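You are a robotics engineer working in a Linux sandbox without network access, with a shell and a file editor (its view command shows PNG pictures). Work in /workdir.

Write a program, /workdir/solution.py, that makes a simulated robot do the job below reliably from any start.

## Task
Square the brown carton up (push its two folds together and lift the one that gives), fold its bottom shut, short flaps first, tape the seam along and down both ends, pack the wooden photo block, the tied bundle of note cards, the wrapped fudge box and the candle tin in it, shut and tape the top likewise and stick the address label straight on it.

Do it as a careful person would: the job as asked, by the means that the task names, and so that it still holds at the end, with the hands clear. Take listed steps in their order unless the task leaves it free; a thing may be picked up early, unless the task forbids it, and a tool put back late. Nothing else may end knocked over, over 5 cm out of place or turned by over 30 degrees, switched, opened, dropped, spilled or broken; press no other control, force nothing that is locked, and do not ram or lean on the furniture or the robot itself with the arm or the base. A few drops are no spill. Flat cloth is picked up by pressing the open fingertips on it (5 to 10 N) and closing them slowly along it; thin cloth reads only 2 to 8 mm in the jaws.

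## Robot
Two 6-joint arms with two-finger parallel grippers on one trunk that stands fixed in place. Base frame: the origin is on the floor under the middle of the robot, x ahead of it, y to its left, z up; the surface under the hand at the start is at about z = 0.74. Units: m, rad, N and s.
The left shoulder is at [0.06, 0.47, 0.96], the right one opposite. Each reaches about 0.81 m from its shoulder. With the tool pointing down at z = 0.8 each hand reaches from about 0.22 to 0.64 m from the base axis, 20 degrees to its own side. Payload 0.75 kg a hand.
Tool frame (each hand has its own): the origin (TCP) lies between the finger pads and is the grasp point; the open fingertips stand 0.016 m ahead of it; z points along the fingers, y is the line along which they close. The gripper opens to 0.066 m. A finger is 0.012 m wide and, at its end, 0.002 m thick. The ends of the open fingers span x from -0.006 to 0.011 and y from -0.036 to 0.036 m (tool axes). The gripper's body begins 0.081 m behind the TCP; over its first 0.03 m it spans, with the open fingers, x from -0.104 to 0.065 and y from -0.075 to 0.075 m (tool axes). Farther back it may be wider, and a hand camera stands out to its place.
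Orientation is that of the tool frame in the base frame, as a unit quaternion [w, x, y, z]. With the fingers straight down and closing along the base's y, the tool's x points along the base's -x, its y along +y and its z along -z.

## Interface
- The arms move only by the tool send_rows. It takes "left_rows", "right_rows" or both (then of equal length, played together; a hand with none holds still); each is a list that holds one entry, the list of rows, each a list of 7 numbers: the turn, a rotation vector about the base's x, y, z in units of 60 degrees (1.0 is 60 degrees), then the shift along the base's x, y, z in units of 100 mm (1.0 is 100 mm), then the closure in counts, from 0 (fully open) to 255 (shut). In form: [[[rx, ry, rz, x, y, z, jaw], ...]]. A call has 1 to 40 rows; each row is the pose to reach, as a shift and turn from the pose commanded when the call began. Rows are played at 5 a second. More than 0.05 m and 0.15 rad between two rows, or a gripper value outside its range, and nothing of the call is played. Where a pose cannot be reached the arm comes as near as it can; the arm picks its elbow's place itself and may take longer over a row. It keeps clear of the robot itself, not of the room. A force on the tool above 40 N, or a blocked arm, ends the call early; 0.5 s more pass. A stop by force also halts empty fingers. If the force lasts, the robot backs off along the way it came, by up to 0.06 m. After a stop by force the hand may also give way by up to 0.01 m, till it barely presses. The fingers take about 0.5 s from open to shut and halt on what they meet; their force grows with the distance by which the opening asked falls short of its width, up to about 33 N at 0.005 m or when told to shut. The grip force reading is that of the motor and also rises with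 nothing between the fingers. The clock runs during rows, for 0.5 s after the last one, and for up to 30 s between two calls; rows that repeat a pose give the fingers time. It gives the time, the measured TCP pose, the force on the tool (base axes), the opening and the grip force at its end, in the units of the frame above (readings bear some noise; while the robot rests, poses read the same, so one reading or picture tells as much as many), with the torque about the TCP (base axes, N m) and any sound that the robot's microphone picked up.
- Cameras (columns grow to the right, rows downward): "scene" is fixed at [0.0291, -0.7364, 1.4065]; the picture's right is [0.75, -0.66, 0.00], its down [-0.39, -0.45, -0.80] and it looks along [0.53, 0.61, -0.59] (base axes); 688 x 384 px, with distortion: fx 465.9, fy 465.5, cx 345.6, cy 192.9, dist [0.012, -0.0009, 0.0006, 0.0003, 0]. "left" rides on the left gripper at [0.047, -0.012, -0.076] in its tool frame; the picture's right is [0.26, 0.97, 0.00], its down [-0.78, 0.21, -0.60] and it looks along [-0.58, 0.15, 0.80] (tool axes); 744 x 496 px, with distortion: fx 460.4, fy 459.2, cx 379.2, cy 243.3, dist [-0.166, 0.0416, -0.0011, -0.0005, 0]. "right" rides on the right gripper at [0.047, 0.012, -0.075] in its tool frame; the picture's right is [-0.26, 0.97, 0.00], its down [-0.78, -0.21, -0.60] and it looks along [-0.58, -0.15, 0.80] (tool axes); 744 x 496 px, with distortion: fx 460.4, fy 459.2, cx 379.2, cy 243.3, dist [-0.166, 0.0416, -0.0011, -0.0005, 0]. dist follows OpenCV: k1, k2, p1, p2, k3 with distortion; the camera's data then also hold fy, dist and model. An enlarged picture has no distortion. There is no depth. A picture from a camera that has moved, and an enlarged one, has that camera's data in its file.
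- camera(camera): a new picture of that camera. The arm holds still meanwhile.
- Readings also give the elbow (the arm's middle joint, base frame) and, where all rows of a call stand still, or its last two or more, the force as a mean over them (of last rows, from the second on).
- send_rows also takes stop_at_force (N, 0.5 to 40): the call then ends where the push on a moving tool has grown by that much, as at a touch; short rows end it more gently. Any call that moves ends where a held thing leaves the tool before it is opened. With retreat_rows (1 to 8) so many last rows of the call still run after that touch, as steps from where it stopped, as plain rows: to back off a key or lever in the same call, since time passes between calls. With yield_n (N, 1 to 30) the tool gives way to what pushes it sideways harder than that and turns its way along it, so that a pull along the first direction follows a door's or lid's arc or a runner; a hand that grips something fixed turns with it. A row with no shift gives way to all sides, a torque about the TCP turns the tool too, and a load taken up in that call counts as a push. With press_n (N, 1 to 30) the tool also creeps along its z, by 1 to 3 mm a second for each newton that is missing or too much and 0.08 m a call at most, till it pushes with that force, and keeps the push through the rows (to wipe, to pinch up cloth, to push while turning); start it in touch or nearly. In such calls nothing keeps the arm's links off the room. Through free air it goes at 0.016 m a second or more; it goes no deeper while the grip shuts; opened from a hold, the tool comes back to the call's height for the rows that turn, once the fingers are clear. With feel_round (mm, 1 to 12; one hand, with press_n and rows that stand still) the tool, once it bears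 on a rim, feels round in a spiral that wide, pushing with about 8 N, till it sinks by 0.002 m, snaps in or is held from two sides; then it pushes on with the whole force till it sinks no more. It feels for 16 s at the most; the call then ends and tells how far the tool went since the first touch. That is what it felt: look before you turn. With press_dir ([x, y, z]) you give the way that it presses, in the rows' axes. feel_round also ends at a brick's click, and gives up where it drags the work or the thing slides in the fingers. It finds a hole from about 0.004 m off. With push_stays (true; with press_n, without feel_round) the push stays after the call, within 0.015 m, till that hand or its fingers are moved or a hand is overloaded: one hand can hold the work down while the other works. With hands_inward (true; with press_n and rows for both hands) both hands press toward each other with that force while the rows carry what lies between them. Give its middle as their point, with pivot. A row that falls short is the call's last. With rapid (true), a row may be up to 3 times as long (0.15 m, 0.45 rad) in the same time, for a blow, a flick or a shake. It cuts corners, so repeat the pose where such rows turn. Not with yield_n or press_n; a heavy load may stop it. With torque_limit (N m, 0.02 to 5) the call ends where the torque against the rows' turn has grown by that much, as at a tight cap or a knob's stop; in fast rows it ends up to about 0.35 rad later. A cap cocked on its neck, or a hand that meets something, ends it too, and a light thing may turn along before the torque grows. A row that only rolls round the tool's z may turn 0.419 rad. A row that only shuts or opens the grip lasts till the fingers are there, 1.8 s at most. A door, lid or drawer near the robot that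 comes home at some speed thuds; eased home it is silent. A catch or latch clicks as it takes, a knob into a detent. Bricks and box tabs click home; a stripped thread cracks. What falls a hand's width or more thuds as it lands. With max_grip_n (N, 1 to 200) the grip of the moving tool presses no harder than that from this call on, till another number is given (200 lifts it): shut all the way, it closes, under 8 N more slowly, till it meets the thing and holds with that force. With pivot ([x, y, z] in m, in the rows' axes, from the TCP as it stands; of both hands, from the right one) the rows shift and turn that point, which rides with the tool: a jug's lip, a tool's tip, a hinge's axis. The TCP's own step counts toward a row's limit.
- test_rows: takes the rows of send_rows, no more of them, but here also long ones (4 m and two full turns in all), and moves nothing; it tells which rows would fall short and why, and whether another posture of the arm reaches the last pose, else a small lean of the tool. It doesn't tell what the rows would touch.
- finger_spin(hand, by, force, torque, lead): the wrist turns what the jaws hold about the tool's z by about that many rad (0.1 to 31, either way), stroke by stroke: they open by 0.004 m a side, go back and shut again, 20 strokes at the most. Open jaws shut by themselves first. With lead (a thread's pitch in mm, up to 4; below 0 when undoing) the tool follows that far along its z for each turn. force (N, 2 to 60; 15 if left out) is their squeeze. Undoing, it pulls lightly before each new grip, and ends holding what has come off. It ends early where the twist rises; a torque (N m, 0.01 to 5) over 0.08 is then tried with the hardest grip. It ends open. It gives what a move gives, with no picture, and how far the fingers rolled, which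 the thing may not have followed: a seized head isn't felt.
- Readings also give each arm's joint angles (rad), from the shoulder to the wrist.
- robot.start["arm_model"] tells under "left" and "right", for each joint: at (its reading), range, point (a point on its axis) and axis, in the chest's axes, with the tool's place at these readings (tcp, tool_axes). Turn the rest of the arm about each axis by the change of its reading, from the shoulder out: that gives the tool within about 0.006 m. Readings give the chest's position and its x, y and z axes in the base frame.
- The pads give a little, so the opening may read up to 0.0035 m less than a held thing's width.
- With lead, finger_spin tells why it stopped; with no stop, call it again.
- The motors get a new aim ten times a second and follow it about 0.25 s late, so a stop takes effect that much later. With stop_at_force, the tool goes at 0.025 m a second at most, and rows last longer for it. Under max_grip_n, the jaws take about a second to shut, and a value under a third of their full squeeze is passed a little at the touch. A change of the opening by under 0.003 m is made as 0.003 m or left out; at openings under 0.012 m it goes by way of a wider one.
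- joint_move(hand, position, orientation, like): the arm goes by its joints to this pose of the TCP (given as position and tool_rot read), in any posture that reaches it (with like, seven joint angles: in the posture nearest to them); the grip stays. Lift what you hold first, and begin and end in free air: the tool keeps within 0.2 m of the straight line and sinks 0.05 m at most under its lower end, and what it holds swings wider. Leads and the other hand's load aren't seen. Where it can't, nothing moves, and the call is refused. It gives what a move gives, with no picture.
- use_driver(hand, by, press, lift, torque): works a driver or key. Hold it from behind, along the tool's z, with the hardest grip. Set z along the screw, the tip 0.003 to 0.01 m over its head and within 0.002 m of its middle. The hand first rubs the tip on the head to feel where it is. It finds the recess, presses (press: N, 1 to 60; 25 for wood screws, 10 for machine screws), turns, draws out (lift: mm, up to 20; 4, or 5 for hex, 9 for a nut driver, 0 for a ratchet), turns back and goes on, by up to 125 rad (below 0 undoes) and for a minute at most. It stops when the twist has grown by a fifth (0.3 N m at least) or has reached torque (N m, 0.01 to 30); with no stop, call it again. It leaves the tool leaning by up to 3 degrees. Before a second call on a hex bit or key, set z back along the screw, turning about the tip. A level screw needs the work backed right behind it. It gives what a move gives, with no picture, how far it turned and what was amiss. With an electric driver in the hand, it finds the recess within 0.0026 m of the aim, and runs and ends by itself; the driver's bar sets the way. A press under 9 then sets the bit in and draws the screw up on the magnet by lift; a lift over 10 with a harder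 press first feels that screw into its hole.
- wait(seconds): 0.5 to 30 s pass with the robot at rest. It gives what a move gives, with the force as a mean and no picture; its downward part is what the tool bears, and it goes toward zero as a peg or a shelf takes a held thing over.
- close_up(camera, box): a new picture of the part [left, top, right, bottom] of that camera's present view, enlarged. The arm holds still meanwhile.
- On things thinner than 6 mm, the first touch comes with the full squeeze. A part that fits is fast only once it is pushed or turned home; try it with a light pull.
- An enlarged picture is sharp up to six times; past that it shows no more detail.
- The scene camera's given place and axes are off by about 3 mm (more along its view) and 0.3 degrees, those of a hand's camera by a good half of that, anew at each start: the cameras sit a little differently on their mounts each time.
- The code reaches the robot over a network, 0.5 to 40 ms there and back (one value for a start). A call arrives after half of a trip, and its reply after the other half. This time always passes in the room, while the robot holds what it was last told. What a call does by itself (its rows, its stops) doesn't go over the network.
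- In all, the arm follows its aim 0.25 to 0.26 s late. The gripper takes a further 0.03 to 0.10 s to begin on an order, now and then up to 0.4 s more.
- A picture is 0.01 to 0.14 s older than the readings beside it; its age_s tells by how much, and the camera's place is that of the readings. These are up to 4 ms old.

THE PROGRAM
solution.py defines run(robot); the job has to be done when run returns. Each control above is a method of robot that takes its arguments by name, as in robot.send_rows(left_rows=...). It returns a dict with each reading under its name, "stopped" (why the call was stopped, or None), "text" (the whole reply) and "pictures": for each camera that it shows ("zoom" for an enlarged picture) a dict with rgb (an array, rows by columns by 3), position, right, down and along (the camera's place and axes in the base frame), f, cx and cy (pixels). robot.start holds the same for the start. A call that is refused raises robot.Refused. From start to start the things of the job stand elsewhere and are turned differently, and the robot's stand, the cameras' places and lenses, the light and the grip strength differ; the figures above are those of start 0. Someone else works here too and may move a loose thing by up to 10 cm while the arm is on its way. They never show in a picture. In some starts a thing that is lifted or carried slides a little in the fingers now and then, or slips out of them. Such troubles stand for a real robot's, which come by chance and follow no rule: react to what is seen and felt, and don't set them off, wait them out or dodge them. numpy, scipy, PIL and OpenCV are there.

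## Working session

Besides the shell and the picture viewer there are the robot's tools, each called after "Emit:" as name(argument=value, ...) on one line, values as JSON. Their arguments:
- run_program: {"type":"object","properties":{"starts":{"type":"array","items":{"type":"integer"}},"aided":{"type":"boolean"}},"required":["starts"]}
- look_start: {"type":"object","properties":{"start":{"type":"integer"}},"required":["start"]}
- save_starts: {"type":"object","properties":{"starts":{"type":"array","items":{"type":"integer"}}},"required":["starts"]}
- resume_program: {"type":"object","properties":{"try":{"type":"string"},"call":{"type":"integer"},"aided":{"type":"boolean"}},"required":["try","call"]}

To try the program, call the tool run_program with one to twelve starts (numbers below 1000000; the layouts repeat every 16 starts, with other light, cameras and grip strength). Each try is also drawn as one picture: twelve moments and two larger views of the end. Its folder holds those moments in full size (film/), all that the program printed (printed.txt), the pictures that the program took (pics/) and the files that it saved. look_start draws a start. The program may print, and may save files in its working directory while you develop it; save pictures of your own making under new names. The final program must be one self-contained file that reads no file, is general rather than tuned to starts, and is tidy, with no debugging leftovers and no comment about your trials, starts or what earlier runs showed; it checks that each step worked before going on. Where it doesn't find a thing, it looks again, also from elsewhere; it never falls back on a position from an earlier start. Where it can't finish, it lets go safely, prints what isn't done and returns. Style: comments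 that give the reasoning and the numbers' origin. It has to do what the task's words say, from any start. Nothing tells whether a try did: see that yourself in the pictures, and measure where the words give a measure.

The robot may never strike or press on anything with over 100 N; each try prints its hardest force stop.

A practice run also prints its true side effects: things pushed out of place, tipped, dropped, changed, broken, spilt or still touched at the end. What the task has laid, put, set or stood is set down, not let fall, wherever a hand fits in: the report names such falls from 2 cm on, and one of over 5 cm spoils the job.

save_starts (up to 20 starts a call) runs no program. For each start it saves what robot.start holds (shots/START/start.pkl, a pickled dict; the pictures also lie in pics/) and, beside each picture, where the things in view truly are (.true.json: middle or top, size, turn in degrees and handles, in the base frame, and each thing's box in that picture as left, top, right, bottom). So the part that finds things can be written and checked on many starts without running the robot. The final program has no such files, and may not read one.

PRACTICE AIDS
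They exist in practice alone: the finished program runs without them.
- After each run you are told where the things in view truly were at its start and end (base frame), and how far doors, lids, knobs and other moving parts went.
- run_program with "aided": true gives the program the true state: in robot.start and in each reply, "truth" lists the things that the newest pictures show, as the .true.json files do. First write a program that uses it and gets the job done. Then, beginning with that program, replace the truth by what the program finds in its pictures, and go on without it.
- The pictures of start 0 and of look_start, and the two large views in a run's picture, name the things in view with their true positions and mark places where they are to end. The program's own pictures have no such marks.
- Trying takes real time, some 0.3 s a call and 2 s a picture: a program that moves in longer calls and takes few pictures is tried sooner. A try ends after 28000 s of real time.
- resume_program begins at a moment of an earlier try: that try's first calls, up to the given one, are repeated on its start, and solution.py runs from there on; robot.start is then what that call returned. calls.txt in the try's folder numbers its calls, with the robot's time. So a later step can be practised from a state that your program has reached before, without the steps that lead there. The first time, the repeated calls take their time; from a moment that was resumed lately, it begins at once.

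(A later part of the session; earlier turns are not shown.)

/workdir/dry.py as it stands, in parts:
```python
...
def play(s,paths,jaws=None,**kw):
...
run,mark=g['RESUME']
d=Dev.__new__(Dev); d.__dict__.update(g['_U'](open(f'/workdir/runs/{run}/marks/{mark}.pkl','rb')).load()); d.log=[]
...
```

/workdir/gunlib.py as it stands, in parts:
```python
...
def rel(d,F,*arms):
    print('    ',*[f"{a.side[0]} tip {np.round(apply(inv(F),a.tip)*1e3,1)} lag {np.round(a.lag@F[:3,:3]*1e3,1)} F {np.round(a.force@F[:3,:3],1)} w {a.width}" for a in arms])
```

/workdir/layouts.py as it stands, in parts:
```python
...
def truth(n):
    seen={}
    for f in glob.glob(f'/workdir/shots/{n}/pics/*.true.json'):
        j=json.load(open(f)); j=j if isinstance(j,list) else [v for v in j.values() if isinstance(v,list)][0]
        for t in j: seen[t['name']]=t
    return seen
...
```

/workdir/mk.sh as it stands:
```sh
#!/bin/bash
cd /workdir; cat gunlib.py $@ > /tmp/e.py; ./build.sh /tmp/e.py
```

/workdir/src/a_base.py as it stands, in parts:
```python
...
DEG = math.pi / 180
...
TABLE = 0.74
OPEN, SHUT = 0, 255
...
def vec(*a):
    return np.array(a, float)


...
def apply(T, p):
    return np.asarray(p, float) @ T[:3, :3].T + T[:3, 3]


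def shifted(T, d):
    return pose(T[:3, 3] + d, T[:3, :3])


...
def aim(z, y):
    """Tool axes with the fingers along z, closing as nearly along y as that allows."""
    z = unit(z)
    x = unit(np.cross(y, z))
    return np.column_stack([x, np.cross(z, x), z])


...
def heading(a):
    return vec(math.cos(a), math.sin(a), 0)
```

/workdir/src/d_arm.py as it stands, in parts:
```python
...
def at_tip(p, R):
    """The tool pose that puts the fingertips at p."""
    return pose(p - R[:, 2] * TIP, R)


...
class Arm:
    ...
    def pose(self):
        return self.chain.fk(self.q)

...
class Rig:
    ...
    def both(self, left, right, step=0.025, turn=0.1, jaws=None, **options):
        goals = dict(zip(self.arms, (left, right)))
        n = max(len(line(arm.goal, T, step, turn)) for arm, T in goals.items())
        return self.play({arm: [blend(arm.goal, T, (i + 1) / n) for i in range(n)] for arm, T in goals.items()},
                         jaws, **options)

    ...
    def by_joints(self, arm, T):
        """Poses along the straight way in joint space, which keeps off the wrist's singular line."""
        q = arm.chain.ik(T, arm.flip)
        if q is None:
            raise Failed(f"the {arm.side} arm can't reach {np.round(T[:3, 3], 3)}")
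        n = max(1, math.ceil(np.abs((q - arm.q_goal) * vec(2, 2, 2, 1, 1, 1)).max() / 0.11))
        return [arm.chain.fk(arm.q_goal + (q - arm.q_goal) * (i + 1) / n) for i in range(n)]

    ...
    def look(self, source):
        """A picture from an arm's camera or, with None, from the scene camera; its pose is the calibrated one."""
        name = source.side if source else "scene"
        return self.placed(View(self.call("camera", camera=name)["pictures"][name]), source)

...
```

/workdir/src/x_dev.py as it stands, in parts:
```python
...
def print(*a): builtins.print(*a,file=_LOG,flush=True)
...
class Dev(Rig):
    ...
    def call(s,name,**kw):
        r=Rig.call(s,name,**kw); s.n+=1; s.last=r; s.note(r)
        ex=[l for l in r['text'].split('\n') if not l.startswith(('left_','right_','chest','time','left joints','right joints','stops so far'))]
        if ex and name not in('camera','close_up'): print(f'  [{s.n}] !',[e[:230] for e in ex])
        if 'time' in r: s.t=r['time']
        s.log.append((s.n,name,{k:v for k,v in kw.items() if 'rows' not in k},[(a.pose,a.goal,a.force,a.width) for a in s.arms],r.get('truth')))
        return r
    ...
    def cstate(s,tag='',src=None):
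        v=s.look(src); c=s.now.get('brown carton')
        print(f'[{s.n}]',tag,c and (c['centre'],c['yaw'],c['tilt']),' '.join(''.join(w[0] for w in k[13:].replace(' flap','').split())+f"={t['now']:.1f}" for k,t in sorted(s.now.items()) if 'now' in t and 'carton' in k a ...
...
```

```bash
cd /workdir && cat src/c_kin.py src/c_room.py src/e_calib.py src/b_cam.py lib.py build.sh; cat e6.py; cat runs/036_start11/out.txt | tail -30
```

```text
class Chain:
    """Kinematics of one arm. Joint signs are those of the right arm; the left one's rolls are mirrored."""

    def __init__(self, model, chest, side):
        pts = np.array(model["point"], float)
        self.shoulder = pts[1] + chest
        self.sign = vec(1, 1, 1, 1, 1, 1) if side == "right" else vec(-1, 1, 1, -1, 1, -1)
        self.upper = np.linalg.norm(pts[3] - pts[1])
        self.fore = np.linalg.norm(pts[5] - pts[3])
        self.hand = np.linalg.norm(np.array(model["tcp"]) - pts[5])
        self.crank = math.acos((pts[3] - pts[1])[2] / self.upper) - model["at"][1]
        limits = np.delete(np.array(model["range"], float), 2, 0)
        self.low, self.high = limits[:, 0], limits[:, 1]

    def links(self, q):
        """Elbow, wrist, the tool's pose and the six joint axes."""
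        R1 = rot_z(q[0])
        elbow = self.shoulder + (R1 @ rot_y(q[1] + self.crank))[:, 2] * self.upper
        R3 = R1 @ rot_y(q[1] + q[2])
        wrist = elbow + R3[:, 2] * self.fore
        R4 = R3 @ rot_z(q[3])
        R6 = R4 @ rot_y(q[4]) @ rot_z(q[5])
        axes = np.array([Z, R1[:, 1], R1[:, 1], R3[:, 2], R4[:, 1], R6[:, 2]])
        return elbow, wrist, pose(wrist + R6[:, 2] * self.hand, R6), axes

    def fk(self, q):
        return self.links(q)[2]

    def ik(self, T, flip=False):
        """Elbow-up joint angles for a tool pose, or None out of reach. `flip` bends the wrist the other way."""
        d = T[:3, 3] - T[:3, 2] * self.hand - self.shoulder
        q1, r, far = math.atan2(d[1], d[0]), math.hypot(d[0], d[1]), math.sqrt(d @ d)
        c = (far ** 2 - self.upper ** 2 - self.fore ** 2) / (2 * self.upper * self.fore)
        if abs(c) > 1:
            return None
        bend = math.acos(c)
        q2 = math.atan2(r, d[2]) - math.atan2(self.fore * math.sin(bend), self.upper + self.fore * c) - self.crank
        q3 = bend + self.crank
        W = (rot_z(q1) @ rot_y(q2 + q3)).T @ T[:3, :3]
        q4, q5, q6 = math.atan2(W[1, 2], W[0, 2]), math.acos(max(-1, min(1, W[2, 2]))), math.atan2(W[2, 1], -W[2, 0])
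        return vec(q1, q2, q3, wrap(q4 + math.pi), -q5, wrap(q6 + math.pi)) if flip else vec(q1, q2, q3, q4, q5, q6)

    def margin(self, q):
        """Smallest distance to a joint limit; a straight elbow and a straight wrist count as limits."""
        if q is None:
            return -1.0
        return min((q - self.low).min(), (self.high - q).min(), q[2] - self.crank - 0.2, abs(q[4]) - 0.15)

    def weight_torques(self, q, load=0.0, at=(0, 0, 0)):
        """Joint torques from gravity, with rough link masses for an arm of this size and a load in the hand."""
        elbow, wrist, T, axes = self.links(q)
        joints = np.array([self.shoulder, self.shoulder, elbow, wrist, wrist, wrist])
        lumps = [(0.8, 0.3 * self.shoulder + 0.7 * elbow, 2), (1.1, (elbow + wrist) / 2, 3),
                 (1.0, apply(T, (-0.008, 0, -0.125)), 6), (load, apply(T, at), 6)]
        torque = np.zeros(6)
        for mass, p, n in lumps:
            arm = p - joints[:n]
            torque[:n] += 9.81 * mass * (axes[:n, 1] * arm[:, 0] - axes[:n, 0] * arm[:, 1])
        return torque

    def push_torques(self, q, force, at):
        """Joint torques that exert `force` at the point `at` (tool axes)."""
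        elbow, wrist, T, axes = self.links(q)
        joints = np.array([self.shoulder, self.shoulder, elbow, wrist, wrist, wrist])
        return (axes * np.cross(apply(T, at) - joints, force)).sum(1)


class Solid:
    """A box with half sizes `half` at the pose T; `round_` rounds its upright edges, up to a cylinder."""

    def __init__(self, T, half, round_=0.0):
        self.T, self.half, self.round = T, np.array(half, float), round_

    def distance(self, points):
        q = np.abs((points - self.T[:3, 3]) @ self.T[:3, :3]) - self.half
        xy = q[:, :2] + self.round
        flat = np.linalg.norm(np.maximum(xy, 0), axis=1) + np.minimum(xy.max(1), 0) - self.round
        return np.hypot(np.maximum(flat, 0), np.maximum(q[:, 2], 0)) + np.minimum(np.maximum(flat, q[:, 2]), 0)

    def moved(self, T):
        return Solid(T @ self.T, self.half, self.round)

    def skin(self, step=0.02):
        """Points on the surface."""
        grid = np.stack(np.meshgrid(*[np.linspace(-h, h, math.ceil(2 * h / step) + 1) for h in self.half]), -1)
        p = grid.reshape(-1, 3)
        p = p[(np.abs(p) > self.half - 1e-9).any(1)]
        core = np.clip(p[:, :2], self.round - self.half[:2], self.half[:2] - self.round)
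        out = p[:, :2] - core
        p[:, :2] = core + out * np.minimum(1, self.round / (np.linalg.norm(out, axis=1, keepdims=True) + 1e-9))
        return apply(self.T, p)


def block(x0, x1, y0, y1, z0, z1, round_=0.0):
    return Solid(pose(vec(x0 + x1, y0 + y1, z0 + z1) / 2), vec(x1 - x0, y1 - y0, z1 - z0) / 2, round_)


TIP = 0.016  # the fingertips stand this far ahead of the TCP
# A finger in sections: distance behind its tip, half width along the tool's x, thickness along y.
FINGER = [(0.0, 0.006, 0.002), (0.068, 0.028, 0.028), (0.09, 0.02, 0.03)]
# The rest of the hand in tool axes, from the data sheet's bounds: finger rail, hand camera, bracket, motors.
HAND = [block(-0.02, 0.02, -0.075, 0.075, -0.102, -0.076), block(0.028, 0.065, -0.026, 0.026, -0.097, -0.064),
        block(-0.104, -0.062, -0.022, 0.022, -0.14, -0.095), block(-0.07, 0.0, -0.022, 0.022, -0.16, -0.125),
        block(-0.028, 0.028, -0.032, 0.032, -0.22, -0.1)]
HAND_SKIN = np.concatenate([part.skin(0.025) for part in HAND])


def finger_skin(width, beyond=0.0):
    """Points on both fingers in tool axes, from `beyond` behind the tips on."""
    back, half, thick = np.transpose(FINGER)
    return np.array([(s * np.interp(b, back, half), side * (width / 2 + t * np.interp(b, back, thick)), TIP - b)
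                     for b in (0.0, 0.01, 0.02, 0.035, 0.05, 0.068, 0.09) if b >= beyond
                     for s in (-1, 0, 1) for t in (0, 1) for side in (-1, 1)])


def clearance(points, solids):
    return min([solid.distance(points).min() for solid in solids], default=1.0)


def skew(v):
    S = np.zeros(v.shape[:-1] + (3, 3))
    S[..., 0, 1], S[..., 0, 2], S[..., 1, 2] = -v[..., 2], v[..., 1], -v[..., 0]
    return S - np.swapaxes(S, -1, -2)


def nudged(T, d):
    """The pose T shifted by d[:3] and turned about its own origin by d[3:]."""
    return pose(T[:3, 3] + d[:3], rot(d[3:]) @ T[:3, :3])


def difference(A, B):
    return np.r_[A[:3, 3] - B[:3, 3], rotvec(A[:3, :3] @ B[:3, :3].T)]


def eye_pose(arm, eye, target, roll=0.0):
    """The tool pose that puts the arm's camera at `eye`, looking at `target`, rolled from upright."""
    along = unit(np.subtract(target, eye))
    right = unit(np.cross(along, Z + 0.2 * X))
    return pose(eye, np.column_stack([right, np.cross(along, right), along]) @ rot_z(roll)) @ inv(arm.mount)


def feature_tracks(views):
    """Points of the room that show in three or more pictures: view, point and image ray of each sighting."""
    sift = cv2.SIFT_create(900, contrastThreshold=0.02)
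    found = []
    for view in views:
        mask = None if view.arm is None else (~finger_mask(view, 12)).astype(np.uint8)
        keys, desc = sift.detectAndCompute(cv2.cvtColor(view.rgb, cv2.COLOR_RGB2GRAY), mask)
        if len(keys) < 10:
            found.append(None)
            continue
        # SIFT works on a doubled picture, which shifts its points by a quarter pixel.
        rays = view.rays(np.array([k.pt for k in keys]) - 0.25) @ view.T[:3, :3]
        found.append((rays[:, :2], np.sqrt(desc / desc.sum(1, keepdims=True))))
    links = []
    for i, j in itertools.combinations([k for k, f in enumerate(found) if f], 2):
        alike = found[i][1] @ found[j][1].T
        rows, best = np.arange(len(alike)), alike.argmax(1)
        first, mutual = alike[rows, best], alike.argmax(0)[best] == rows
        alike[rows, best] = 0
        ok = np.flatnonzero(mutual & (1 - first < 0.55 * (1 - alike.max(1))))
        if len(ok) >= 16:
            inliers = cv2.findEssentialMat(found[i][0][ok], found[j][0][best[ok]], np.eye(3), cv2.USAC_ACCURATE,
                                           0.999, 1 / 460)[1]
            if inliers is not None and inliers.sum() >= 14:
                links += [(first[a], (i, a), (j, best[a])) for a in ok[inliers.ravel() > 0]]
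    track = {}
    for _, a, b in sorted(links, reverse=True):
        A, B = track.setdefault(a, dict([a])), track.setdefault(b, dict([b]))
        if A is not B and not A.keys() & B.keys():
            A.update(B)
            track.update({item: A for item in B.items()})
    tracks = sorted({id(t): t for t in track.values() if len(t) >= 3}.values(), key=len, reverse=True)[:1200]
    seen = [(i, n, found[i][0][a]) for n, t in enumerate(tracks) for i, a in t.items()]
    return [np.array(column) for column in zip(*seen)] if seen else [np.zeros(0, int)] * 3


def finger_mask(view, grow):
    """Where the hand's own fingers are in its camera's picture."""
    mask = np.zeros((view.h, view.w), np.uint8)
    for side in (1, -1):
        corners = [(x * s, side * (view.width / 2 + y), TIP - back)
                   for back, x, out in FINGER for s in (1, -1) for y in (0, out)]
        c = apply(inv(view.arm.mount), corners)
        # Draw the finger as a cloud of points, as a part of it lies behind the camera.
        pairs = np.array(list(itertools.combinations(c, 2)))
        s = np.linspace(0, 1, 12)[:, None, None]
        cloud = (pairs[:, 0] * s + pairs[:, 1] * (1 - s)).reshape(-1, 3)
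        uv = view.project(cloud[cloud[:, 2] > 0.015], np.eye(4))
        cv2.fillConvexPoly(mask, cv2.convexHull(np.clip(uv, -3000, 3000).astype(np.int32)), 1)
    return cv2.dilate(mask, np.ones((2 * grow + 1,) * 2, np.uint8)) > 0


# Prior spread of the unknowns: an arm's joint offsets (the rolls carry most of the stated 2 to 6 degrees), its
# camera's seat (shift, turn), the same for the other arm, and the scene camera.
ARM_SPREAD = np.r_[0.007, 0.007, 0.007, 0.04, 0.02, 0.07, [0.0015] * 3, [0.003] * 3]
SPREAD = np.r_[ARM_SPREAD, ARM_SPREAD, [0.003] * 3, [0.005] * 3]


def bundle_adjust(rig, views):
    """Find the joint offsets and camera seats under which all pictures agree on where the room's features are."""
    cam, point, ray = feature_tracks(views)
    if len(cam) < 500:
        raise Failed("too few features to calibrate on")
    n, m = len(views), point.max() + 1

    def predicted(x):
        poses = []
        for view in views:
            if view.arm is None:
                poses.append(nudged(view.given, x[24:]))
            else:
                own = x[12 * rig.arms.index(view.arm):][:12]
                poses.append(view.arm.chain.fk(view.q_read + own[:6]) @ view.arm.mount @ pose(own[6:9], rot(own[9:])))
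        return np.array(poses)

    x = np.zeros(30)
    T = predicted(x)
    # First guess for the points: nearest to all their rays, drawn a little toward the back of the table.
    d = np.einsum("nij,nj->ni", T[cam, :3, :3], np.c_[ray, np.ones(len(ray))])
    across = np.eye(3) - d[:, :, None] * d[:, None, :] / (d * d).sum(1)[:, None, None]
    A, b = np.tile(1e-3 * np.eye(3), (m, 1, 1)), np.tile(1e-3 * vec(0.65, -0.2, 0.85), (m, 1))
    np.add.at(A, point, across)
    np.add.at(b, point, np.einsum("nij,nj->ni", across, T[cam, :3, 3]))
    P = np.linalg.solve(A, b[..., None])[..., 0]
    focal = np.minimum([view.K[0, 0] for view in views], 1200)[cam]
    # Each picture may stray from the model by the noise of its readings.
    stray = np.ravel([[5e-4] * 3 + [15e-4] * 3 if view.arm else [1e-4] * 6 for view in views])
    for scale in [40, 30, 20, 14, 10, 7, 5, 3, 2, 1.5] + [1.0] * 10:
        R, w = T[cam, :3, :3], P[point] - T[cam, :3, 3]
        c = np.einsum("nji,nj->ni", R, w)
        depth = np.maximum(c[:, 2:], 0.05)
        miss = (c[:, :2] / depth - ray) * focal[:, None]
        size = np.linalg.norm(miss, axis=1)
        weight = (1 / (1 + (size / scale) ** 2) / max(0.6, scale / 2) ** 2)[:, None, None]
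        D = np.concatenate([np.tile(np.eye(2), (len(c), 1, 1)), -(c[:, :2] / depth)[..., None]], 2)
        Jp = (D * (focal[:, None] / depth)[..., None]) @ R.transpose(0, 2, 1)
        Jc = np.concatenate([-Jp, Jp @ skew(w)], 2)
        Wc, Wp = weight * Jc.transpose(0, 2, 1), weight * Jp.transpose(0, 2, 1)
        U, V, W = np.zeros((n, 6, 6)), np.tile(400 * np.eye(3), (m, 1, 1)), np.zeros((n, 6, m, 3))
        gc, gp = np.zeros((n, 6)), np.zeros((m, 3))
        np.add.at(U, cam, Wc @ Jc)
        np.add.at(V, point, Wp @ Jp)
        np.add.at(gc, cam, (Wc @ miss[..., None])[..., 0])
        np.add.at(gp, point, (Wp @ miss[..., None])[..., 0])
        W[cam, :, point] = Wc @ Jp
        V = np.linalg.inv(V)
        WV, W = np.einsum("cinj,njk->cink", W, V, optimize=True).reshape(6 * n, -1), W.reshape(6 * n, -1)

        def strays(x):
            return np.ravel([difference(a, b) for a, b in zip(T, predicted(x))]) / stray

        e = strays(x)
        J = np.c_[np.diag(1 / stray), np.transpose([(strays(x + 1e-5 * u) - e) / 1e-5 for u in np.eye(30)])]
        H = block_diag(block_diag(*U) - WV @ W.T, np.diag(SPREAD ** -2)) + J.T @ J
        step = -np.linalg.solve(H, np.r_[gc.ravel() - WV @ gp.ravel(), x / SPREAD ** 2] + J.T @ e)
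        P -= np.einsum("nij,nj->ni", V, gp + (W.T @ step[:6 * n]).reshape(m, 3))
        T = np.array([nudged(a, s) for a, s in zip(T, step[:6 * n].reshape(n, 6))])
        x += step[6 * n:]
    good = np.bincount(cam[size < 1.5], minlength=n)
    return x, T, good, P[np.bincount(point[size < 1.0], minlength=m) >= 4]


def adopt(rig, views, x, poses):
    for arm, own in zip(rig.arms, x[:24].reshape(2, 12)):
        arm.offset, arm.mount = own[:6], arm.mount @ pose(own[6:9], rot(own[9:]))
        arm.goal, arm.q_goal = arm.pose, arm.q
    for view, T in zip(views, poses):
        view.T = T
        if view.arm is None:
            rig.scene_fix = T @ inv(view.given)


DOWN = aim(-Z, Y)
PARK = {"left": pose((0.27, 0.38, 1.06), DOWN), "right": pose((0.27, -0.58, 1.06), DOWN)}

# Camera places (x, y, z, roll in degrees) for looking at the back of the table, where the leaflet gives features.
# They turn every joint both ways, which tells the offsets apart, and keep the hand above z = 0.92 and before
# x = 0.55, clear of all that stands on the table.
CALIBRATION_EYES = {
    "left": [(0.35, 0.3, 1.0, 120), (0.4, 0.3, 1.2, 60), (0.4, 0.2, 1.2, -60), (0.4, -0.1, 1.1, 0),
             (0.25, 0, 1.0, -120), (0.25, 0.3, 1.0, -120), (0.35, -0.1, 1.0, 120)],
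    "right": [(0.35, 0, 1.1, 0), (0.3, -0.2, 1.2, 0), (0.25, -0.1, 1.1, -60), (0.25, -0.4, 1.0, 120),
              (0.4, -0.1, 1.2, -120), (0.3, -0.6, 1.1, 60), (0.35, -0.5, 1.0, -120)]}


def park(rig, *arms):
    for arm in arms:
        rig.swing(arm, PARK[arm.side])


def calibrate(rig):
    """The readings are off by a constant angle at each joint. Returns the pictures taken and the points seen."""
    views = []
    park(rig, rig.right)
    for arm in rig.arms:
        for x, y, z, roll in CALIBRATION_EYES[arm.side]:
            rig.swing(arm, eye_pose(arm, vec(x, y, z), vec(0.6, -0.2, 0.8), roll * DEG))
            views.append(rig.look(arm))
        park(rig, arm)
    scene = rig.look(None)
    views.append(scene)
    for y in (-0.33, -0.13):
        middle = np.clip(scene.project(vec(0.7, y, 0.86)), (115, 64), (scene.w - 115, scene.h - 64))
        views.append(rig.zoom(None, np.r_[middle - (115, 64), middle + (115, 64)]))
    x, poses, good, points = bundle_adjust(rig, views)
    adopt(rig, views, x, poses)
    return views, points, x, good


class View:
    """One picture with its camera."""

    def __init__(self, pic):
        self.rgb = np.ascontiguousarray(pic["rgb"])
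        self.h, self.w = self.rgb.shape[:2]
        axes = np.column_stack([pic["right"], pic["down"], pic["along"]])
        u, _, vt = np.linalg.svd(axes)
        self.T = pose(pic["position"], u @ vt)
        self.K = np.array([[pic["f"], 0, pic["cx"]], [0, pic.get("fy", pic["f"]), pic["cy"]], [0, 0, 1.0]])
        self.dist = np.array(pic.get("dist", np.zeros(5)), float)

    def project(self, pts, T=None):
        T = self.T if T is None else T
        c = (np.asarray(pts, float) - T[:3, 3]) @ T[:3, :3]
        depth = np.maximum(c[..., 2], 1e-3)
        x, y = c[..., 0] / depth, c[..., 1] / depth
        r2 = np.minimum(x * x + y * y, 2.0)
        k1, k2, p1, p2, k3 = self.dist
        s = 1 + r2 * (k1 + r2 * (k2 + r2 * k3))
        xd = x * s + 2 * p1 * x * y + p2 * (r2 + 2 * x * x)
        yd = y * s + p1 * (r2 + 2 * y * y) + 2 * p2 * x * y
        return np.stack([self.K[0, 0] * xd + self.K[0, 2], self.K[1, 1] * yd + self.K[1, 2]], -1)

    def rays(self, uv):
        n = cv2.undistortPointsIter(np.asarray(uv, float).reshape(-1, 1, 2), self.K, self.dist, None, None,
                                    (cv2.TERM_CRITERIA_COUNT, 20, 0)).reshape(-1, 2)
        return np.c_[n, np.ones(len(n))] @ self.T[:3, :3].T

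    def on_level(self, uv, z):
        d = self.rays(uv)
        return self.T[:3, 3] + d * ((z - self.T[2, 3]) / np.minimum(d[:, 2], -1e-3))[:, None]
import json,pickle,glob,os,sys,time
from PIL import Image
for _f in sorted(glob.glob('/workdir/src/[a-w]_*.py')): exec(compile(open(_f).read(),_f,'exec'))
np.set_printoptions(suppress=True,precision=4,linewidth=200)
def load(path):
    j=json.load(open(path.replace('.png','.json'))); j['rgb']=np.array(Image.open(path).convert('RGB')); return View(j)
def save(a,f='/workdir/v/m.png'): Image.fromarray(a).save(f)
class FakeRobot:
    def __init__(s,start): s.start=start
def fake_rig(n=0): return Rig(FakeRobot(pickle.load(open(f'/workdir/shots/{n}/start.pkl','rb'))))
def tile(ims,cols,w=None,f='/workdir/v/m.png'):
    if w: ims=[cv2.resize(i,(w,int(i.shape[0]*w/i.shape[1])),interpolation=cv2.INTER_AREA) for i in ims]
    H=max(i.shape[0] for i in ims);W=max(i.shape[1] for i in ims); M=np.zeros((H*((len(ims)+cols-1)//cols),W*cols,3),np.uint8)
    for k,i in enumerate(ims): M[(k//cols)*H:(k//cols)*H+i.shape[0],(k%cols)*W:(k%cols)*W+i.shape[1]]=i if i.ndim==3 else i[...,None]
    save(M,f)
def views(run,rig=None):
    out=[]
    for f in sorted(glob.glob(f'/workdir/runs/{run}/views/*.pkl')):
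        v=View.__new__(View); v.__dict__.update(pickle.load(open(f,'rb'))); v.rgb=cv2.imdecode(v.rgb,1); v.n=int(os.path.basename(f)[:4]); v.side=v.arm
        if v.arm:
            a=type('A',(),{})(); a.mount=v.mount; a.side=v.arm; v.arm=a
        out.append(v)
    return out
def last(): return sorted(os.listdir('/workdir/runs'))[-1]
def ortho(v,F,u0,u1,v0,v1,res=0.0005,grid=0.01):
    us=np.arange(u0,u1,res); vs=np.arange(v1,v0,-res)
    P=apply(F,np.stack(np.broadcast_arrays(us[None,:],vs[:,None],0.0),-1)); uv=v.project(P).astype(np.float32)
    im=cv2.remap(v.rgb,uv[...,0],uv[...,1],cv2.INTER_CUBIC)
    if grid:
        for a in np.arange(math.ceil(u0/grid),u1/grid):
            for b in np.arange(math.ceil(v0/grid),v1/grid):
                big=a%5==0 and b%5==0; c=(int(round((a*grid-u0)/res)),int(round((v1-b*grid)/res))); cv2.circle(im,c,2 if big else 1,(0,255,0) if big else (0,255,255),-1)
                if big: cv2.putText(im,f'{a*grid*1000:.0f},{b*grid*1000:.0f}',(c[0]+2,c[1]-3),0,0.33,(0,255,0))
    return im
#!/bin/bash
cd /workdir; cat src/[a-w]_*.py src/x_dev.py $1 > solution.py; python3 -c "compile(open('solution.py').read(),'s','exec')"
RESUME=('019_start11','calib')
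def main(d,L,R):
    d.mem['scene']=d.call('camera',camera='scene')['pictures']['scene']
    d.look(R); G=gun_frame(d); H=gun_grip(0,depth=0.017); T=G@H
    d.swing(R,shifted(T,Z*0.12)); d.go(R,T,step=0.015); d.show(R); d.grip(R,SHUT); d.show(R); d.look(R); gstate(d,H)
    R.load,R.load_at=0.3,apply(inv(H),(-0.13,0.045,0))
    P=stand_up(G,H,63,65*DEG,vec(0.37,-0.48,0))
    d.play({R:P[:10]}); d.show(R); d.look(R); gstate(d,H)
    d.play({R:P[10:]}); d.show(R); d.look(R); gstate(d,H)
    R.load=0.4
    d.shift(R,Z*0.03); d.show(R); print(R.torque); d.look(R); gstate(d,H)
    s=heading(45*DEG); p=vec(0.36,-0.53,0.752)
    d.go(R,gun_at(vec(0.38,-0.47,0.80),heading(0),0)@H,gun_at(p+Z*0.06,s,0)@H,turn=0.07); d.show(R); print(R.torque,R.q); d.look(R); gstate(d,H)
    d.swing(L,eye_pose(L,vec(0.4,-0.06,0.95),p+0.05*s+Z*0.03)); d.look(L); gstate(d,H)
    d.mem.update(H=H); d.mark('gun')
    d.go(R,gun_at(p+Z*0.01,s,-20*DEG)@H); d.show(R)
    for k in range(7):
        d.shift(R,-Z*0.002); d.show(R); print(R.torque)
    d.look(L); szoom(d,p)
    for k in range(3):
        d.shift(R,s*0.04,step=0.008); d.show(R); print(R.torque); d.look(L); gstate(d,H); szoom(d,p+s*0.05)
    d.shift(R,Z*0.04,step=0.008); d.show(R); print(R.torque); d.look(L); gstate(d,H); szoom(d,p+s*0.05)
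    L [-111.3  -20.5    1.4] [-6.3 -5.9  4.5] R [252.7 -21.5   0.4] [ 1.4 -3.7 18. ] dist 364.1
    L [-111.   -19.4    2.2] [ 0.7  1.9 -1.6] R [253.4 -19.9   7.7] [ 0.6 -1.7 -2.4] dist 364.4
    L [-103.2  -18.8    2.4] [-5.  -4.4  2.3] R [238.8 -17.8   9.2] [ 0.  -3.6  2.2] dist 342.0
    L [-102.   -21.5    2.3] [-27.   -3.    2.7] R [237.4 -17.4   9.1] [23.3 -3.7  2.4] dist 339.5
    L [-101.4  -22.     2.3] [-27.8  -5.    4.3] R [235.6 -19.4  27. ] [21.9 -1.6 -1.7] dist 338.0
    L [-101.1  -21.7    2.1] [-16.1  -2.8   3.6] R [230.5 -20.4  49.1] [13.7 -1.4 -2.3] dist 335.0
    L [-100.9  -21.9    1.6] [-8.  -0.4  2.3] R [215.9 -20.2  81.5] [ 7.1 -1.4 -0.7] dist 326.7
    L [-101.1  -21.8    1.4] [-4.8 -2.9  5.9] R [184.3 -18.2 115.8] [ 4.3 -1.6 -0.4] dist 307.5
[61] open None bw=126.8 lw=53.2
== mark open call 61
extra 0.004685817665758207
    L [-161.5  -16.9   93.9] [ 2.3  3.9 -2.5] R [143.6 -24.7  98.3] [1.5 0.6 1.4] dist 305.3
[63] 65.0 None bw=126.6 lw=53.4
    L [-159.6  -16.1  186.6] [1.1 5.6 0.4] R [142.5 -22.6 188.3] [ 1.1 -0.2  0.9] dist 302.2
[65] 65.0 ([0.432, -0.067, 0.871], -108.0, 39) bw=122.7 lw=57.3 rw=57.3
    L [-160.1  -15.1  186.5] [-0.   5.  -4.4] R [141.9 -25.  188.5] [2.  1.7 1.2] dist 302.1
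[67] 65.0 ([0.379, -0.066, 0.891], -114.0, 93) bw=122.7 lw=57.3 rw=57.3
    L [-153.7  -39.5  139.4] [-2.   2.2  4.1] R [139.2   2.2 140.7] [ 2.5 -5.2  4.6] dist 295.8
[69] 70.0 ([0.371, -0.074, 0.859], -106.0, 90) bw=119.2 lw=60.8 rw=60.8
    L [-122.2  -48.3  136.6] [-5.3 -3.4  1.8] R [108.7   8.1 139.8] [ 2.5 -5.7  2.3] dist 237.7
[71] 100.0 ([0.353, -0.102, 0.859], -112.0, 90) bw=86.0 lw=94.0 rw=94.0
    L [-79.8 -43.9 136.9] [-5.8 -4.1  2. ] R [ 65.7   4.1 139.7] [ 3.1 -6.3  2.3] dist 153.3
[73] 135.0 ([0.353, -0.142, 0.859], -117.0, 90) bw=48.5 lw=131.5 rw=131.5
== mark bent call 73
[75] 110 ([0.347, -0.119, 0.859], -111.0, 90) bw=71.2 lw=108.8 rw=108.8
[77] 90 ([0.349, -0.103, 0.859], -105.0, 90) bw=91.0 lw=89.0 rw=89.0
[79] 70 ([0.349, -0.1, 0.859], -104.0, 90) bw=94.7 lw=85.3 rw=85.3
[81] 50 ([0.349, -0.1, 0.859], -104.0, 90) bw=94.7 lw=85.3 rw=85.3
== mark standing call 81
```

```bash
cd /workdir && ls runs/036_start11 runs/036_start11/film; cat shots/11/pics/*scene*.true.json | head -c 6000
```

```text
runs/036_start11:
calls.txt
film
film.png
log.pkl
marks
out.txt
pics
printed.txt
solution.py
views

runs/036_start11/film:
00_63s.png
01_63s.png
02_73s.png
03_78s.png
04_85s.png
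05_88s.png
06_94s.png
07_97s.png
08_102s.png
09_104s.png
10_107s.png
11_107s.png
{"time_s": 0.0, "things": [{"name": "brown carton", "centre": [0.48, -0.063, 0.742], "size": [0.2, 0.096, 0.004], "yaw": -69.0, "tilt": 0, "foot_top_z": [0.74, 0.743]}, {"name": "wooden photo block", "centre": [0.357, 0.183, 0.752], "size": [0.054, 0.076, 0.024], "yaw": -88.0, "tilt": 0, "foot_top_z": [0.74, 0.764], "box": [286, 199, 292, 208]}, {"name": "brown carton inside", "top": [0.441, -0.078, 0.813], "size": [0.188, 0.128], "yaw": -69.0}, {"name": "tied bundle of note cards", "centre": [0.498, 0.123, 0.75], "size": [0.052, 0.074, 0.02], "yaw": -100.0, "tilt": 0, "foot_top_z": [0.74, 0.76], "box": [329, 184, 354, 204]}, {"name": "wrapped fudge box", "centre": [0.344, 0.267, 0.757], "size": [0.05, 0.068, 0.034], "yaw": 54.0, "tilt": 0, "foot_top_z": [0.74, 0.774], "box": [274, 174, 284, 191]}, {"name": "candle tin", "centre": [0.491, 0.306, 0.757], "size": [0.052, 0.052, 0.035], "yaw": -110.0, "tilt": 0, "foot_top_z": [0.74, 0.775], "box": [313, 152, 322, 168]}, {"name": "address label", "centre": [0.602, 0.214, 0.815], "size": [0.076, 0.114, 0.0], "yaw": -98.0, "tilt": 0, "foot_top_z": [0.814, 0.816], "box": [335, 143, 372, 166]}, {"name": "brown carton left bottom flap", "centre": [0.395, -0.064, 0.748], "handles": [[0.377, -0.094, 0.749]], "moves": "turns", "axis": [0.36, -0.93, 0.03], "pivot": [0.428, -0.051, 0.748], "now": 0.0, "shut_open": [90.0, 0.0], "box": [321, 228, 366, 264]}, {"name": "brown carton front bottom flap", "centre": [0.402, -0.093, 0.742], "handles": [[0.365, -0.073, 0.742]], "moves": "turns", "axis": [-0.36, 0.93, 0.0], "pivot": [0.435, -0.081, 0.742], "now": 0.0, "shut_open": [90.0, 0.0], "box": [320, 243, 367, 276]}, {"name": "brown carton left wall", "centre":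 [0.469, -0.035, 0.748], "moves": "turns", "axis": [-0.93, -0.36, 0.0], "pivot": [0.494, -0.101, 0.749], "now": 2.0, "shut_open": [90.0, 0.0], "box": [334, 211, 383, 249]}, {"name": "label feeder", "centre": [0.628, 0.21, 0.777], "size": [0.12, 0.118, 0.075], "yaw": -98.0, "tilt": 0, "foot_top_z": [0.74, 0.815], "box": [340, 137, 382, 181]}, {"name": "brown carton back bottom flap", "centre": [0.452, -0.224, 0.751], "handles": [[0.438, -0.264, 0.751]], "moves": "turns", "axis": [0.36, -0.93, 0.0], "pivot": [0.485, -0.211, 0.751], "now": 0.0, "shut_open": [90.0, 0.0], "box": [354, 251, 416, 300]}, {"name": "brown carton back wall", "centre": [0.53, -0.194, 0.751], "moves": "turns", "axis": [-0.93, -0.36, 0.0], "pivot": [0.566, -0.288, 0.749], "now": 178.0, "shut_open": [90.0, 0.0], "box": [366, 231, 434, 283]}, {"name": "brown carton left top flap", "centre": [0.544, -0.007, 0.748], "handles": [[0.57, 0.003, 0.748]], "moves": "turns", "axis": [-0.36, 0.93, -0.03], "pivot": [0.511, -0.02, 0.748], "now": 0.0, "shut_open": [90.0, 0.0], "box": [351, 199, 394, 231]}, {"name": "brown carton front top flap", "centre": [0.559, -0.034, 0.742], "handles": [[0.584, -0.024, 0.742]], "moves": "turns", "axis": [0.36, -0.93, 0.0], "pivot": [0.525, -0.046, 0.742], "now": 0.0, "shut_open": [90.0, 0.0], "box": [363, 199, 396, 231]}]}
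```

View /workdir/runs/036_start11/film.png

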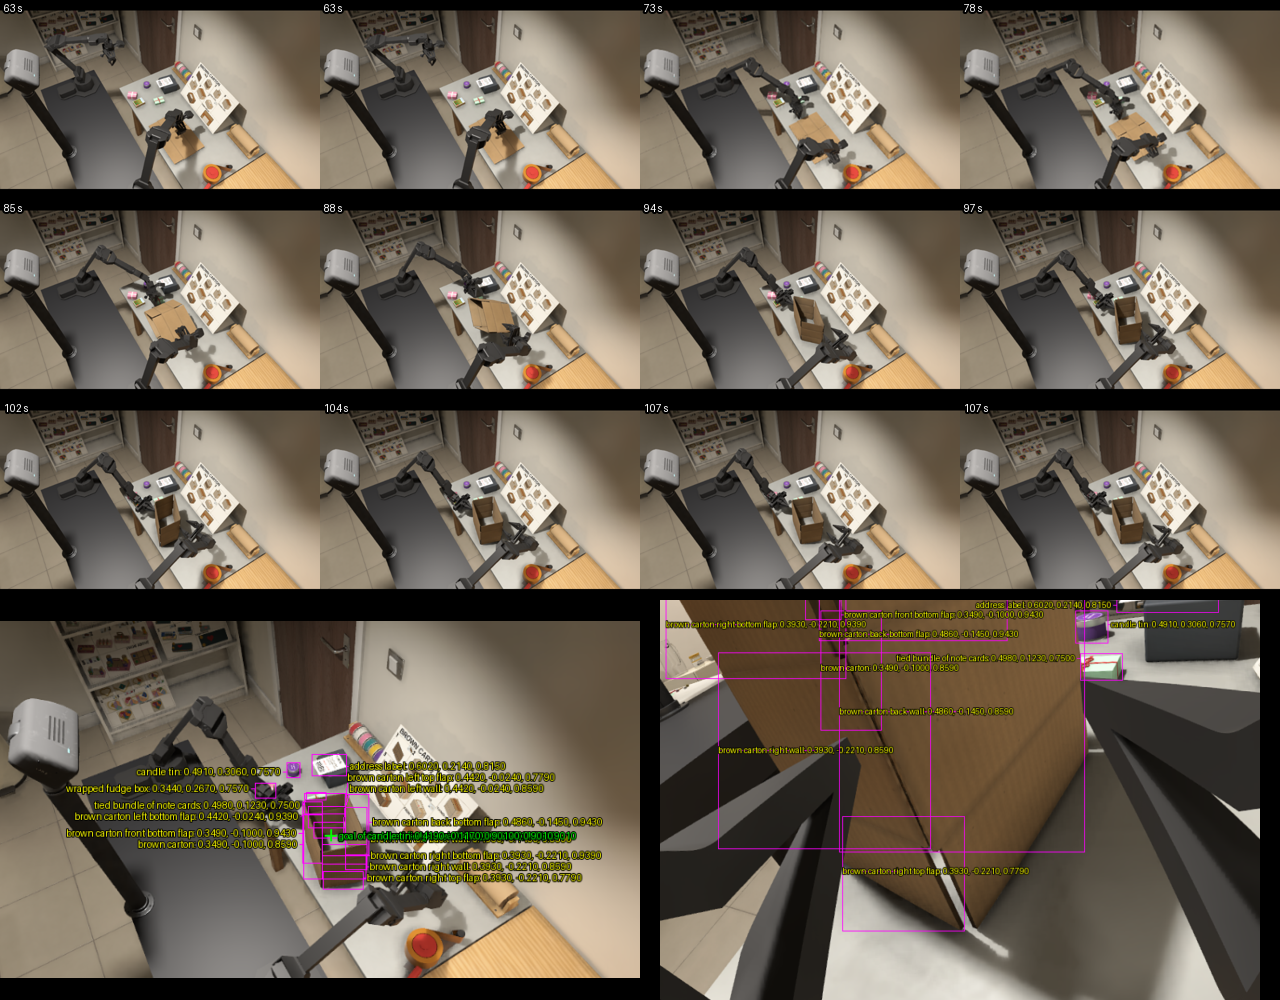

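```bash
cd /workdir && cat >> gunlib.py <<'EOF'
def box_frame(d,up='bottom'):
    # from the truth: origin under the box's middle, x along the seam (to the right wall), y to the back
    c=d.truth['brown carton']; f=np.array(c['centre']); ex=heading(c['yaw']*DEG); ey=np.cross(Z,ex)
    th=d.truth['brown carton left wall']['now']*DEG; s=1 if up=='bottom' else -1
    m=f+0.0717*(s*ey*math.sin(th)+ex*math.cos(th)); m[2]=TABLE
    return pose(m,np.column_stack([ex,ey,Z]))
def lean(B,ax,ay,yv):
    # fingers down, the hand leaning toward +x / +y of the frame by these angles (deg); closing along yv
    return aim(B[:3,:3]@-vec(math.tan(ax*DEG),math.tan(ay*DEG),1),B[:3,:3]@vec(*yv))
EOF
cat > e10.py <<'EOF'
RESUME=('036_start11','standing')
def main(d,L,R):
    B=box_frame(d); print(B[:3,3]); P=lambda *p:apply(B,p)
    d.both(shifted(L.goal,Z*0.05),shifted(R.goal,Z*0.05))
    def short(s,th,r,ax):
        t=th*DEG; p=vec(0.098-r*math.sin(t)+0.006*math.cos(t),0.02,0.163+r*math.cos(t)+0.006*math.sin(t))*vec(s,1,1)
        return at_tip(P(*p),lean(B,s*ax,-8,(-1,0,0)))
    ex=B[:3,0]
    d.play({L:d.by_joints(L,shifted(short(-1,0,0.05,35),-ex*0.04+Z*0.03)),R:d.by_joints(R,shifted(short(1,0,0.05,35),ex*0.04+Z*0.03))},{L:SHUT,R:SHUT})
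    d.both(short(-1,-10,0.05,35),short(1,-10,0.05,35)); d.cstate('pre'); rel(d,B,L,R)
    t0=-10
    rr=lambda t:np.interp(t,(0,90,140),(0.05,0.042,0.04)); ax=lambda t:np.interp(t,(0,90,140),(35,25,15))
    def arc(a,b):
        ts=np.linspace(a,b,int(abs(b-a)/8)+2)[1:]
        d.play({L:[short(-1,t,rr(t),ax(t)) for t in ts],R:[short(1,t,rr(t),ax(t)) for t in ts]}); d.cstate(b); rel(d,B,L,R)
    for a,b in ((-10,45),(45,90),(90,20),(20,115),(115,140),(140,70)): arc(a,b)
    d.both(shifted(L.goal,Z*0.1-ex*0.05),shifted(R.goal,Z*0.1+ex*0.05)); d.cstate('free'); d.look(L); d.look(R)
    d.call('wait',seconds=20); d.cstate('later')
    d.mark('shorts')
EOF
./mk.sh e10.py && python3 dry.py
```

```text
  line for a,b in ((-10,45),(45,90),(90,20),(20,115),(115,140),(140,70)): arc left margin 0.09 q=[-0.82  0.95  0.49 -0.37  1.31 -0.51]Traceback (most recent call last):
  File "/workdir/dry.py", line 33, in <module>
    g['main'](d,d.left,d.right); builtins.print('dry ok')
    ~~~~~~~~~^^^^^^^^^^^^^^^^^^
  File "solution.py", line 794, in main
    for a,b in ((-10,45),(45,90),(90,20),(20,115),(115,140),(140,70)): arc(a,b)
                                                                       ~~~^^^^^
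  File "solution.py", line 793, in arc
    d.play({L:[short(-1,t,rr(t),ax(t)) for t in ts],R:[short(1,t,rr(t),ax(t)) for t in ts]}); d.cstate(b); rel(d,B,L,R)
    ~~~~~~^^^^^^^^^^^^^^^^^^^^^^^^^^^^^^^^^^^^^^^^^^^^^^^^^^^^^^^^^^^^^^^^^^^^^^^^^^^^^^^^^^
  File "/workdir/dry.py", line 11, in play
    q0=a.q_goal; a.command(T); q=a.q_goal; mm=a.chain.margin(q-a.offset)
                 ~~~~~~~~~^^^
  File "solution.py", line 341, in command
    raise Failed(f"the {self.side} arm can't reach {np.round(T[:3, 3], 3)}")
<run_path>.Failed: the left arm can't reach [ 0.451 -0.062  0.939]
```

```bash
cd /workdir && cat layouts.py && python3 layouts.py; ls -la v/ | tail -5
```

```text
from lib import *
def truth(n):
    seen={}
    for f in glob.glob(f'/workdir/shots/{n}/pics/*.true.json'):
        j=json.load(open(f)); j=j if isinstance(j,list) else [v for v in j.values() if isinstance(v,list)][0]
        for t in j: seen[t['name']]=t
    return seen
if __name__=='__main__':
    ims=[]; names={}
    for n in range(16):
        T=truth(n); im=np.full((300,470,3),255,np.uint8); S=400
        px=lambda p:(int((0.45-p[1])*S),int((0.9-p[0])*S))
        for x in np.arange(0.2,0.9,0.1): cv2.line(im,px((x,0.45)),px((x,-0.75)),(225,225,225))
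        for y in np.arange(-0.7,0.45,0.1): cv2.line(im,px((0.15,y)),px((0.9,y)),(225,225,225) if abs(y)>.01 else (150,150,255))
        def rect(F,a,b,c,d,col): cv2.polylines(im,[np.array([px(apply(F,(x,y,0))) for x,y in((a,c),(b,c),(b,d),(a,d))])],True,col,1,cv2.LINE_AA)
        for k,t in T.items():
            names[k]=t
            if k.startswith('brown carton '): continue
            c=t.get('centre') or t.get('top'); F=pose(c,rot_z(t.get('yaw',0)*DEG))
            if k=='brown carton': rect(F,-.1,.24,-.118,.118,(150,90,0)); rect(F,-.1,.24,-.048,.048,(150,90,0))
            elif k=='red tape gun':
                rect(F,-.152,-.019,-.027,-.005,(255,0,0)); cv2.circle(im,px(apply(F,(.04,.012,0))),int(.0535*S),(255,0,0)); cv2.circle(im,px(apply(F,(.1455,-.0475,0))),5,(0,0,0))
            else:
                s=t['size']; rect(F,-s[0]/2,s[0]/2,-s[1]/2,s[1]/2,(0,120,0)); cv2.putText(im,k.split()[-1][:5],px(c),0,0.3,(0,0,0))
        cv2.putText(im,str(n),(5,20),0,0.6,(0,0,0),2); cv2.rectangle(im,(0,0),(469,299),(0,0,0)); ims.append(im)
    tile(ims,4)
    for k,t in names.items():
        if 'flap' not in k: print(json.dumps(t)[:260])
{"name": "brown carton", "centre": [0.412, -0.117, 0.742], "size": [0.2, 0.096, 0.004], "yaw": -108.0, "tilt": 0, "foot_top_z": [0.74, 0.743], "box": [56, 39, 62, 48]}
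{"name": "wooden photo block", "centre": [0.334, 0.068, 0.752], "size": [0.054, 0.076, 0.024], "yaw": -99.0, "tilt": 0, "foot_top_z": [0.74, 0.764], "box": [247, 28, 344, 144]}
{"name": "brown carton inside", "top": [0.372, -0.103, 0.813], "size": [0.188, 0.128], "yaw": -108.0}
{"name": "tied bundle of note cards", "centre": [0.471, 0.064, 0.75], "size": [0.052, 0.074, 0.02], "yaw": -57.0, "tilt": 0, "foot_top_z": [0.74, 0.76], "box": [217, 176, 298, 259]}
{"name": "wrapped fudge box", "centre": [0.403, 0.172, 0.757], "size": [0.05, 0.068, 0.034], "yaw": 76.0, "tilt": 0, "foot_top_z": [0.74, 0.774], "box": [344, 145, 431, 240]}
{"name": "candle tin", "centre": [0.489, 0.232, 0.757], "size": [0.052, 0.052, 0.035], "yaw": 77.0, "tilt": 0, "foot_top_z": [0.74, 0.775], "box": [389, 251, 440, 308]}
{"name": "address label", "centre": [0.593, 0.147, 0.815], "size": [0.076, 0.114, 0.0], "yaw": -115.0, "tilt": 0, "foot_top_z": [0.814, 0.816], "box": [244, 318, 370, 409]}
{"name": "brown carton back wall", "centre": [0.368, -0.249, 0.751], "moves": "turns", "axis": [-0.95, 0.31, 0.0], "pivot": [0.337, -0.344, 0.749], "now": 178.0, "shut_open": [90.0, 0.0], "box": [-11, 1, 63, 126]}
{"name": "brown carton right wall", "centre": [0.358, -0.278, 0.744], "moves": "turns", "axis": [-0.95, 0.31, 0.0], "pivot": [0.38, -0.212, 0.743], "now": 2.0, "shut_open": [90.0, 0.0]}
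{"name": "brown carton left wall", "centre": [0.421, -0.088, 0.748], "moves": "turns", "axis": [-0.95, 0.31, 0.0], "pivot": [0.399, -0.154, 0.749], "now": 2.0, "shut_open": [90.0, 0.0], "box": [32, 40, 159, 123]}
{"name": "label feeder", "centre": [0.593, 0.198, 0.777], "size": [0.12, 0.118, 0.075], "yaw": -53.0, "tilt": 0, "foot_top_z": [0.74, 0.815], "box": [155, 189, 352, 376]}
{"name": "carton leaflet", "centre": [0.725, -0.278, 0.873], "size": [0.42, 0.193, 0.265], "yaw": -91.0, "tilt": 0, "foot_top_z": [0.74, 1.005], "box": [-13, 286, 225, 518]}
-rw-r--r-- 1 agent agent  217029 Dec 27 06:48 m.png
-rw-r--r-- 1 agent agent 3144405 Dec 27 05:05 m0.png
-rw-r--r-- 1 agent agent 3048645 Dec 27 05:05 m1.png
-rw-r--r-- 1 agent agent  386024 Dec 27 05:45 sfm_017_start0.pkl
-rw-r--r-- 1 agent agent  381890 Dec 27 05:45 sfm_017_start11.pkl
```

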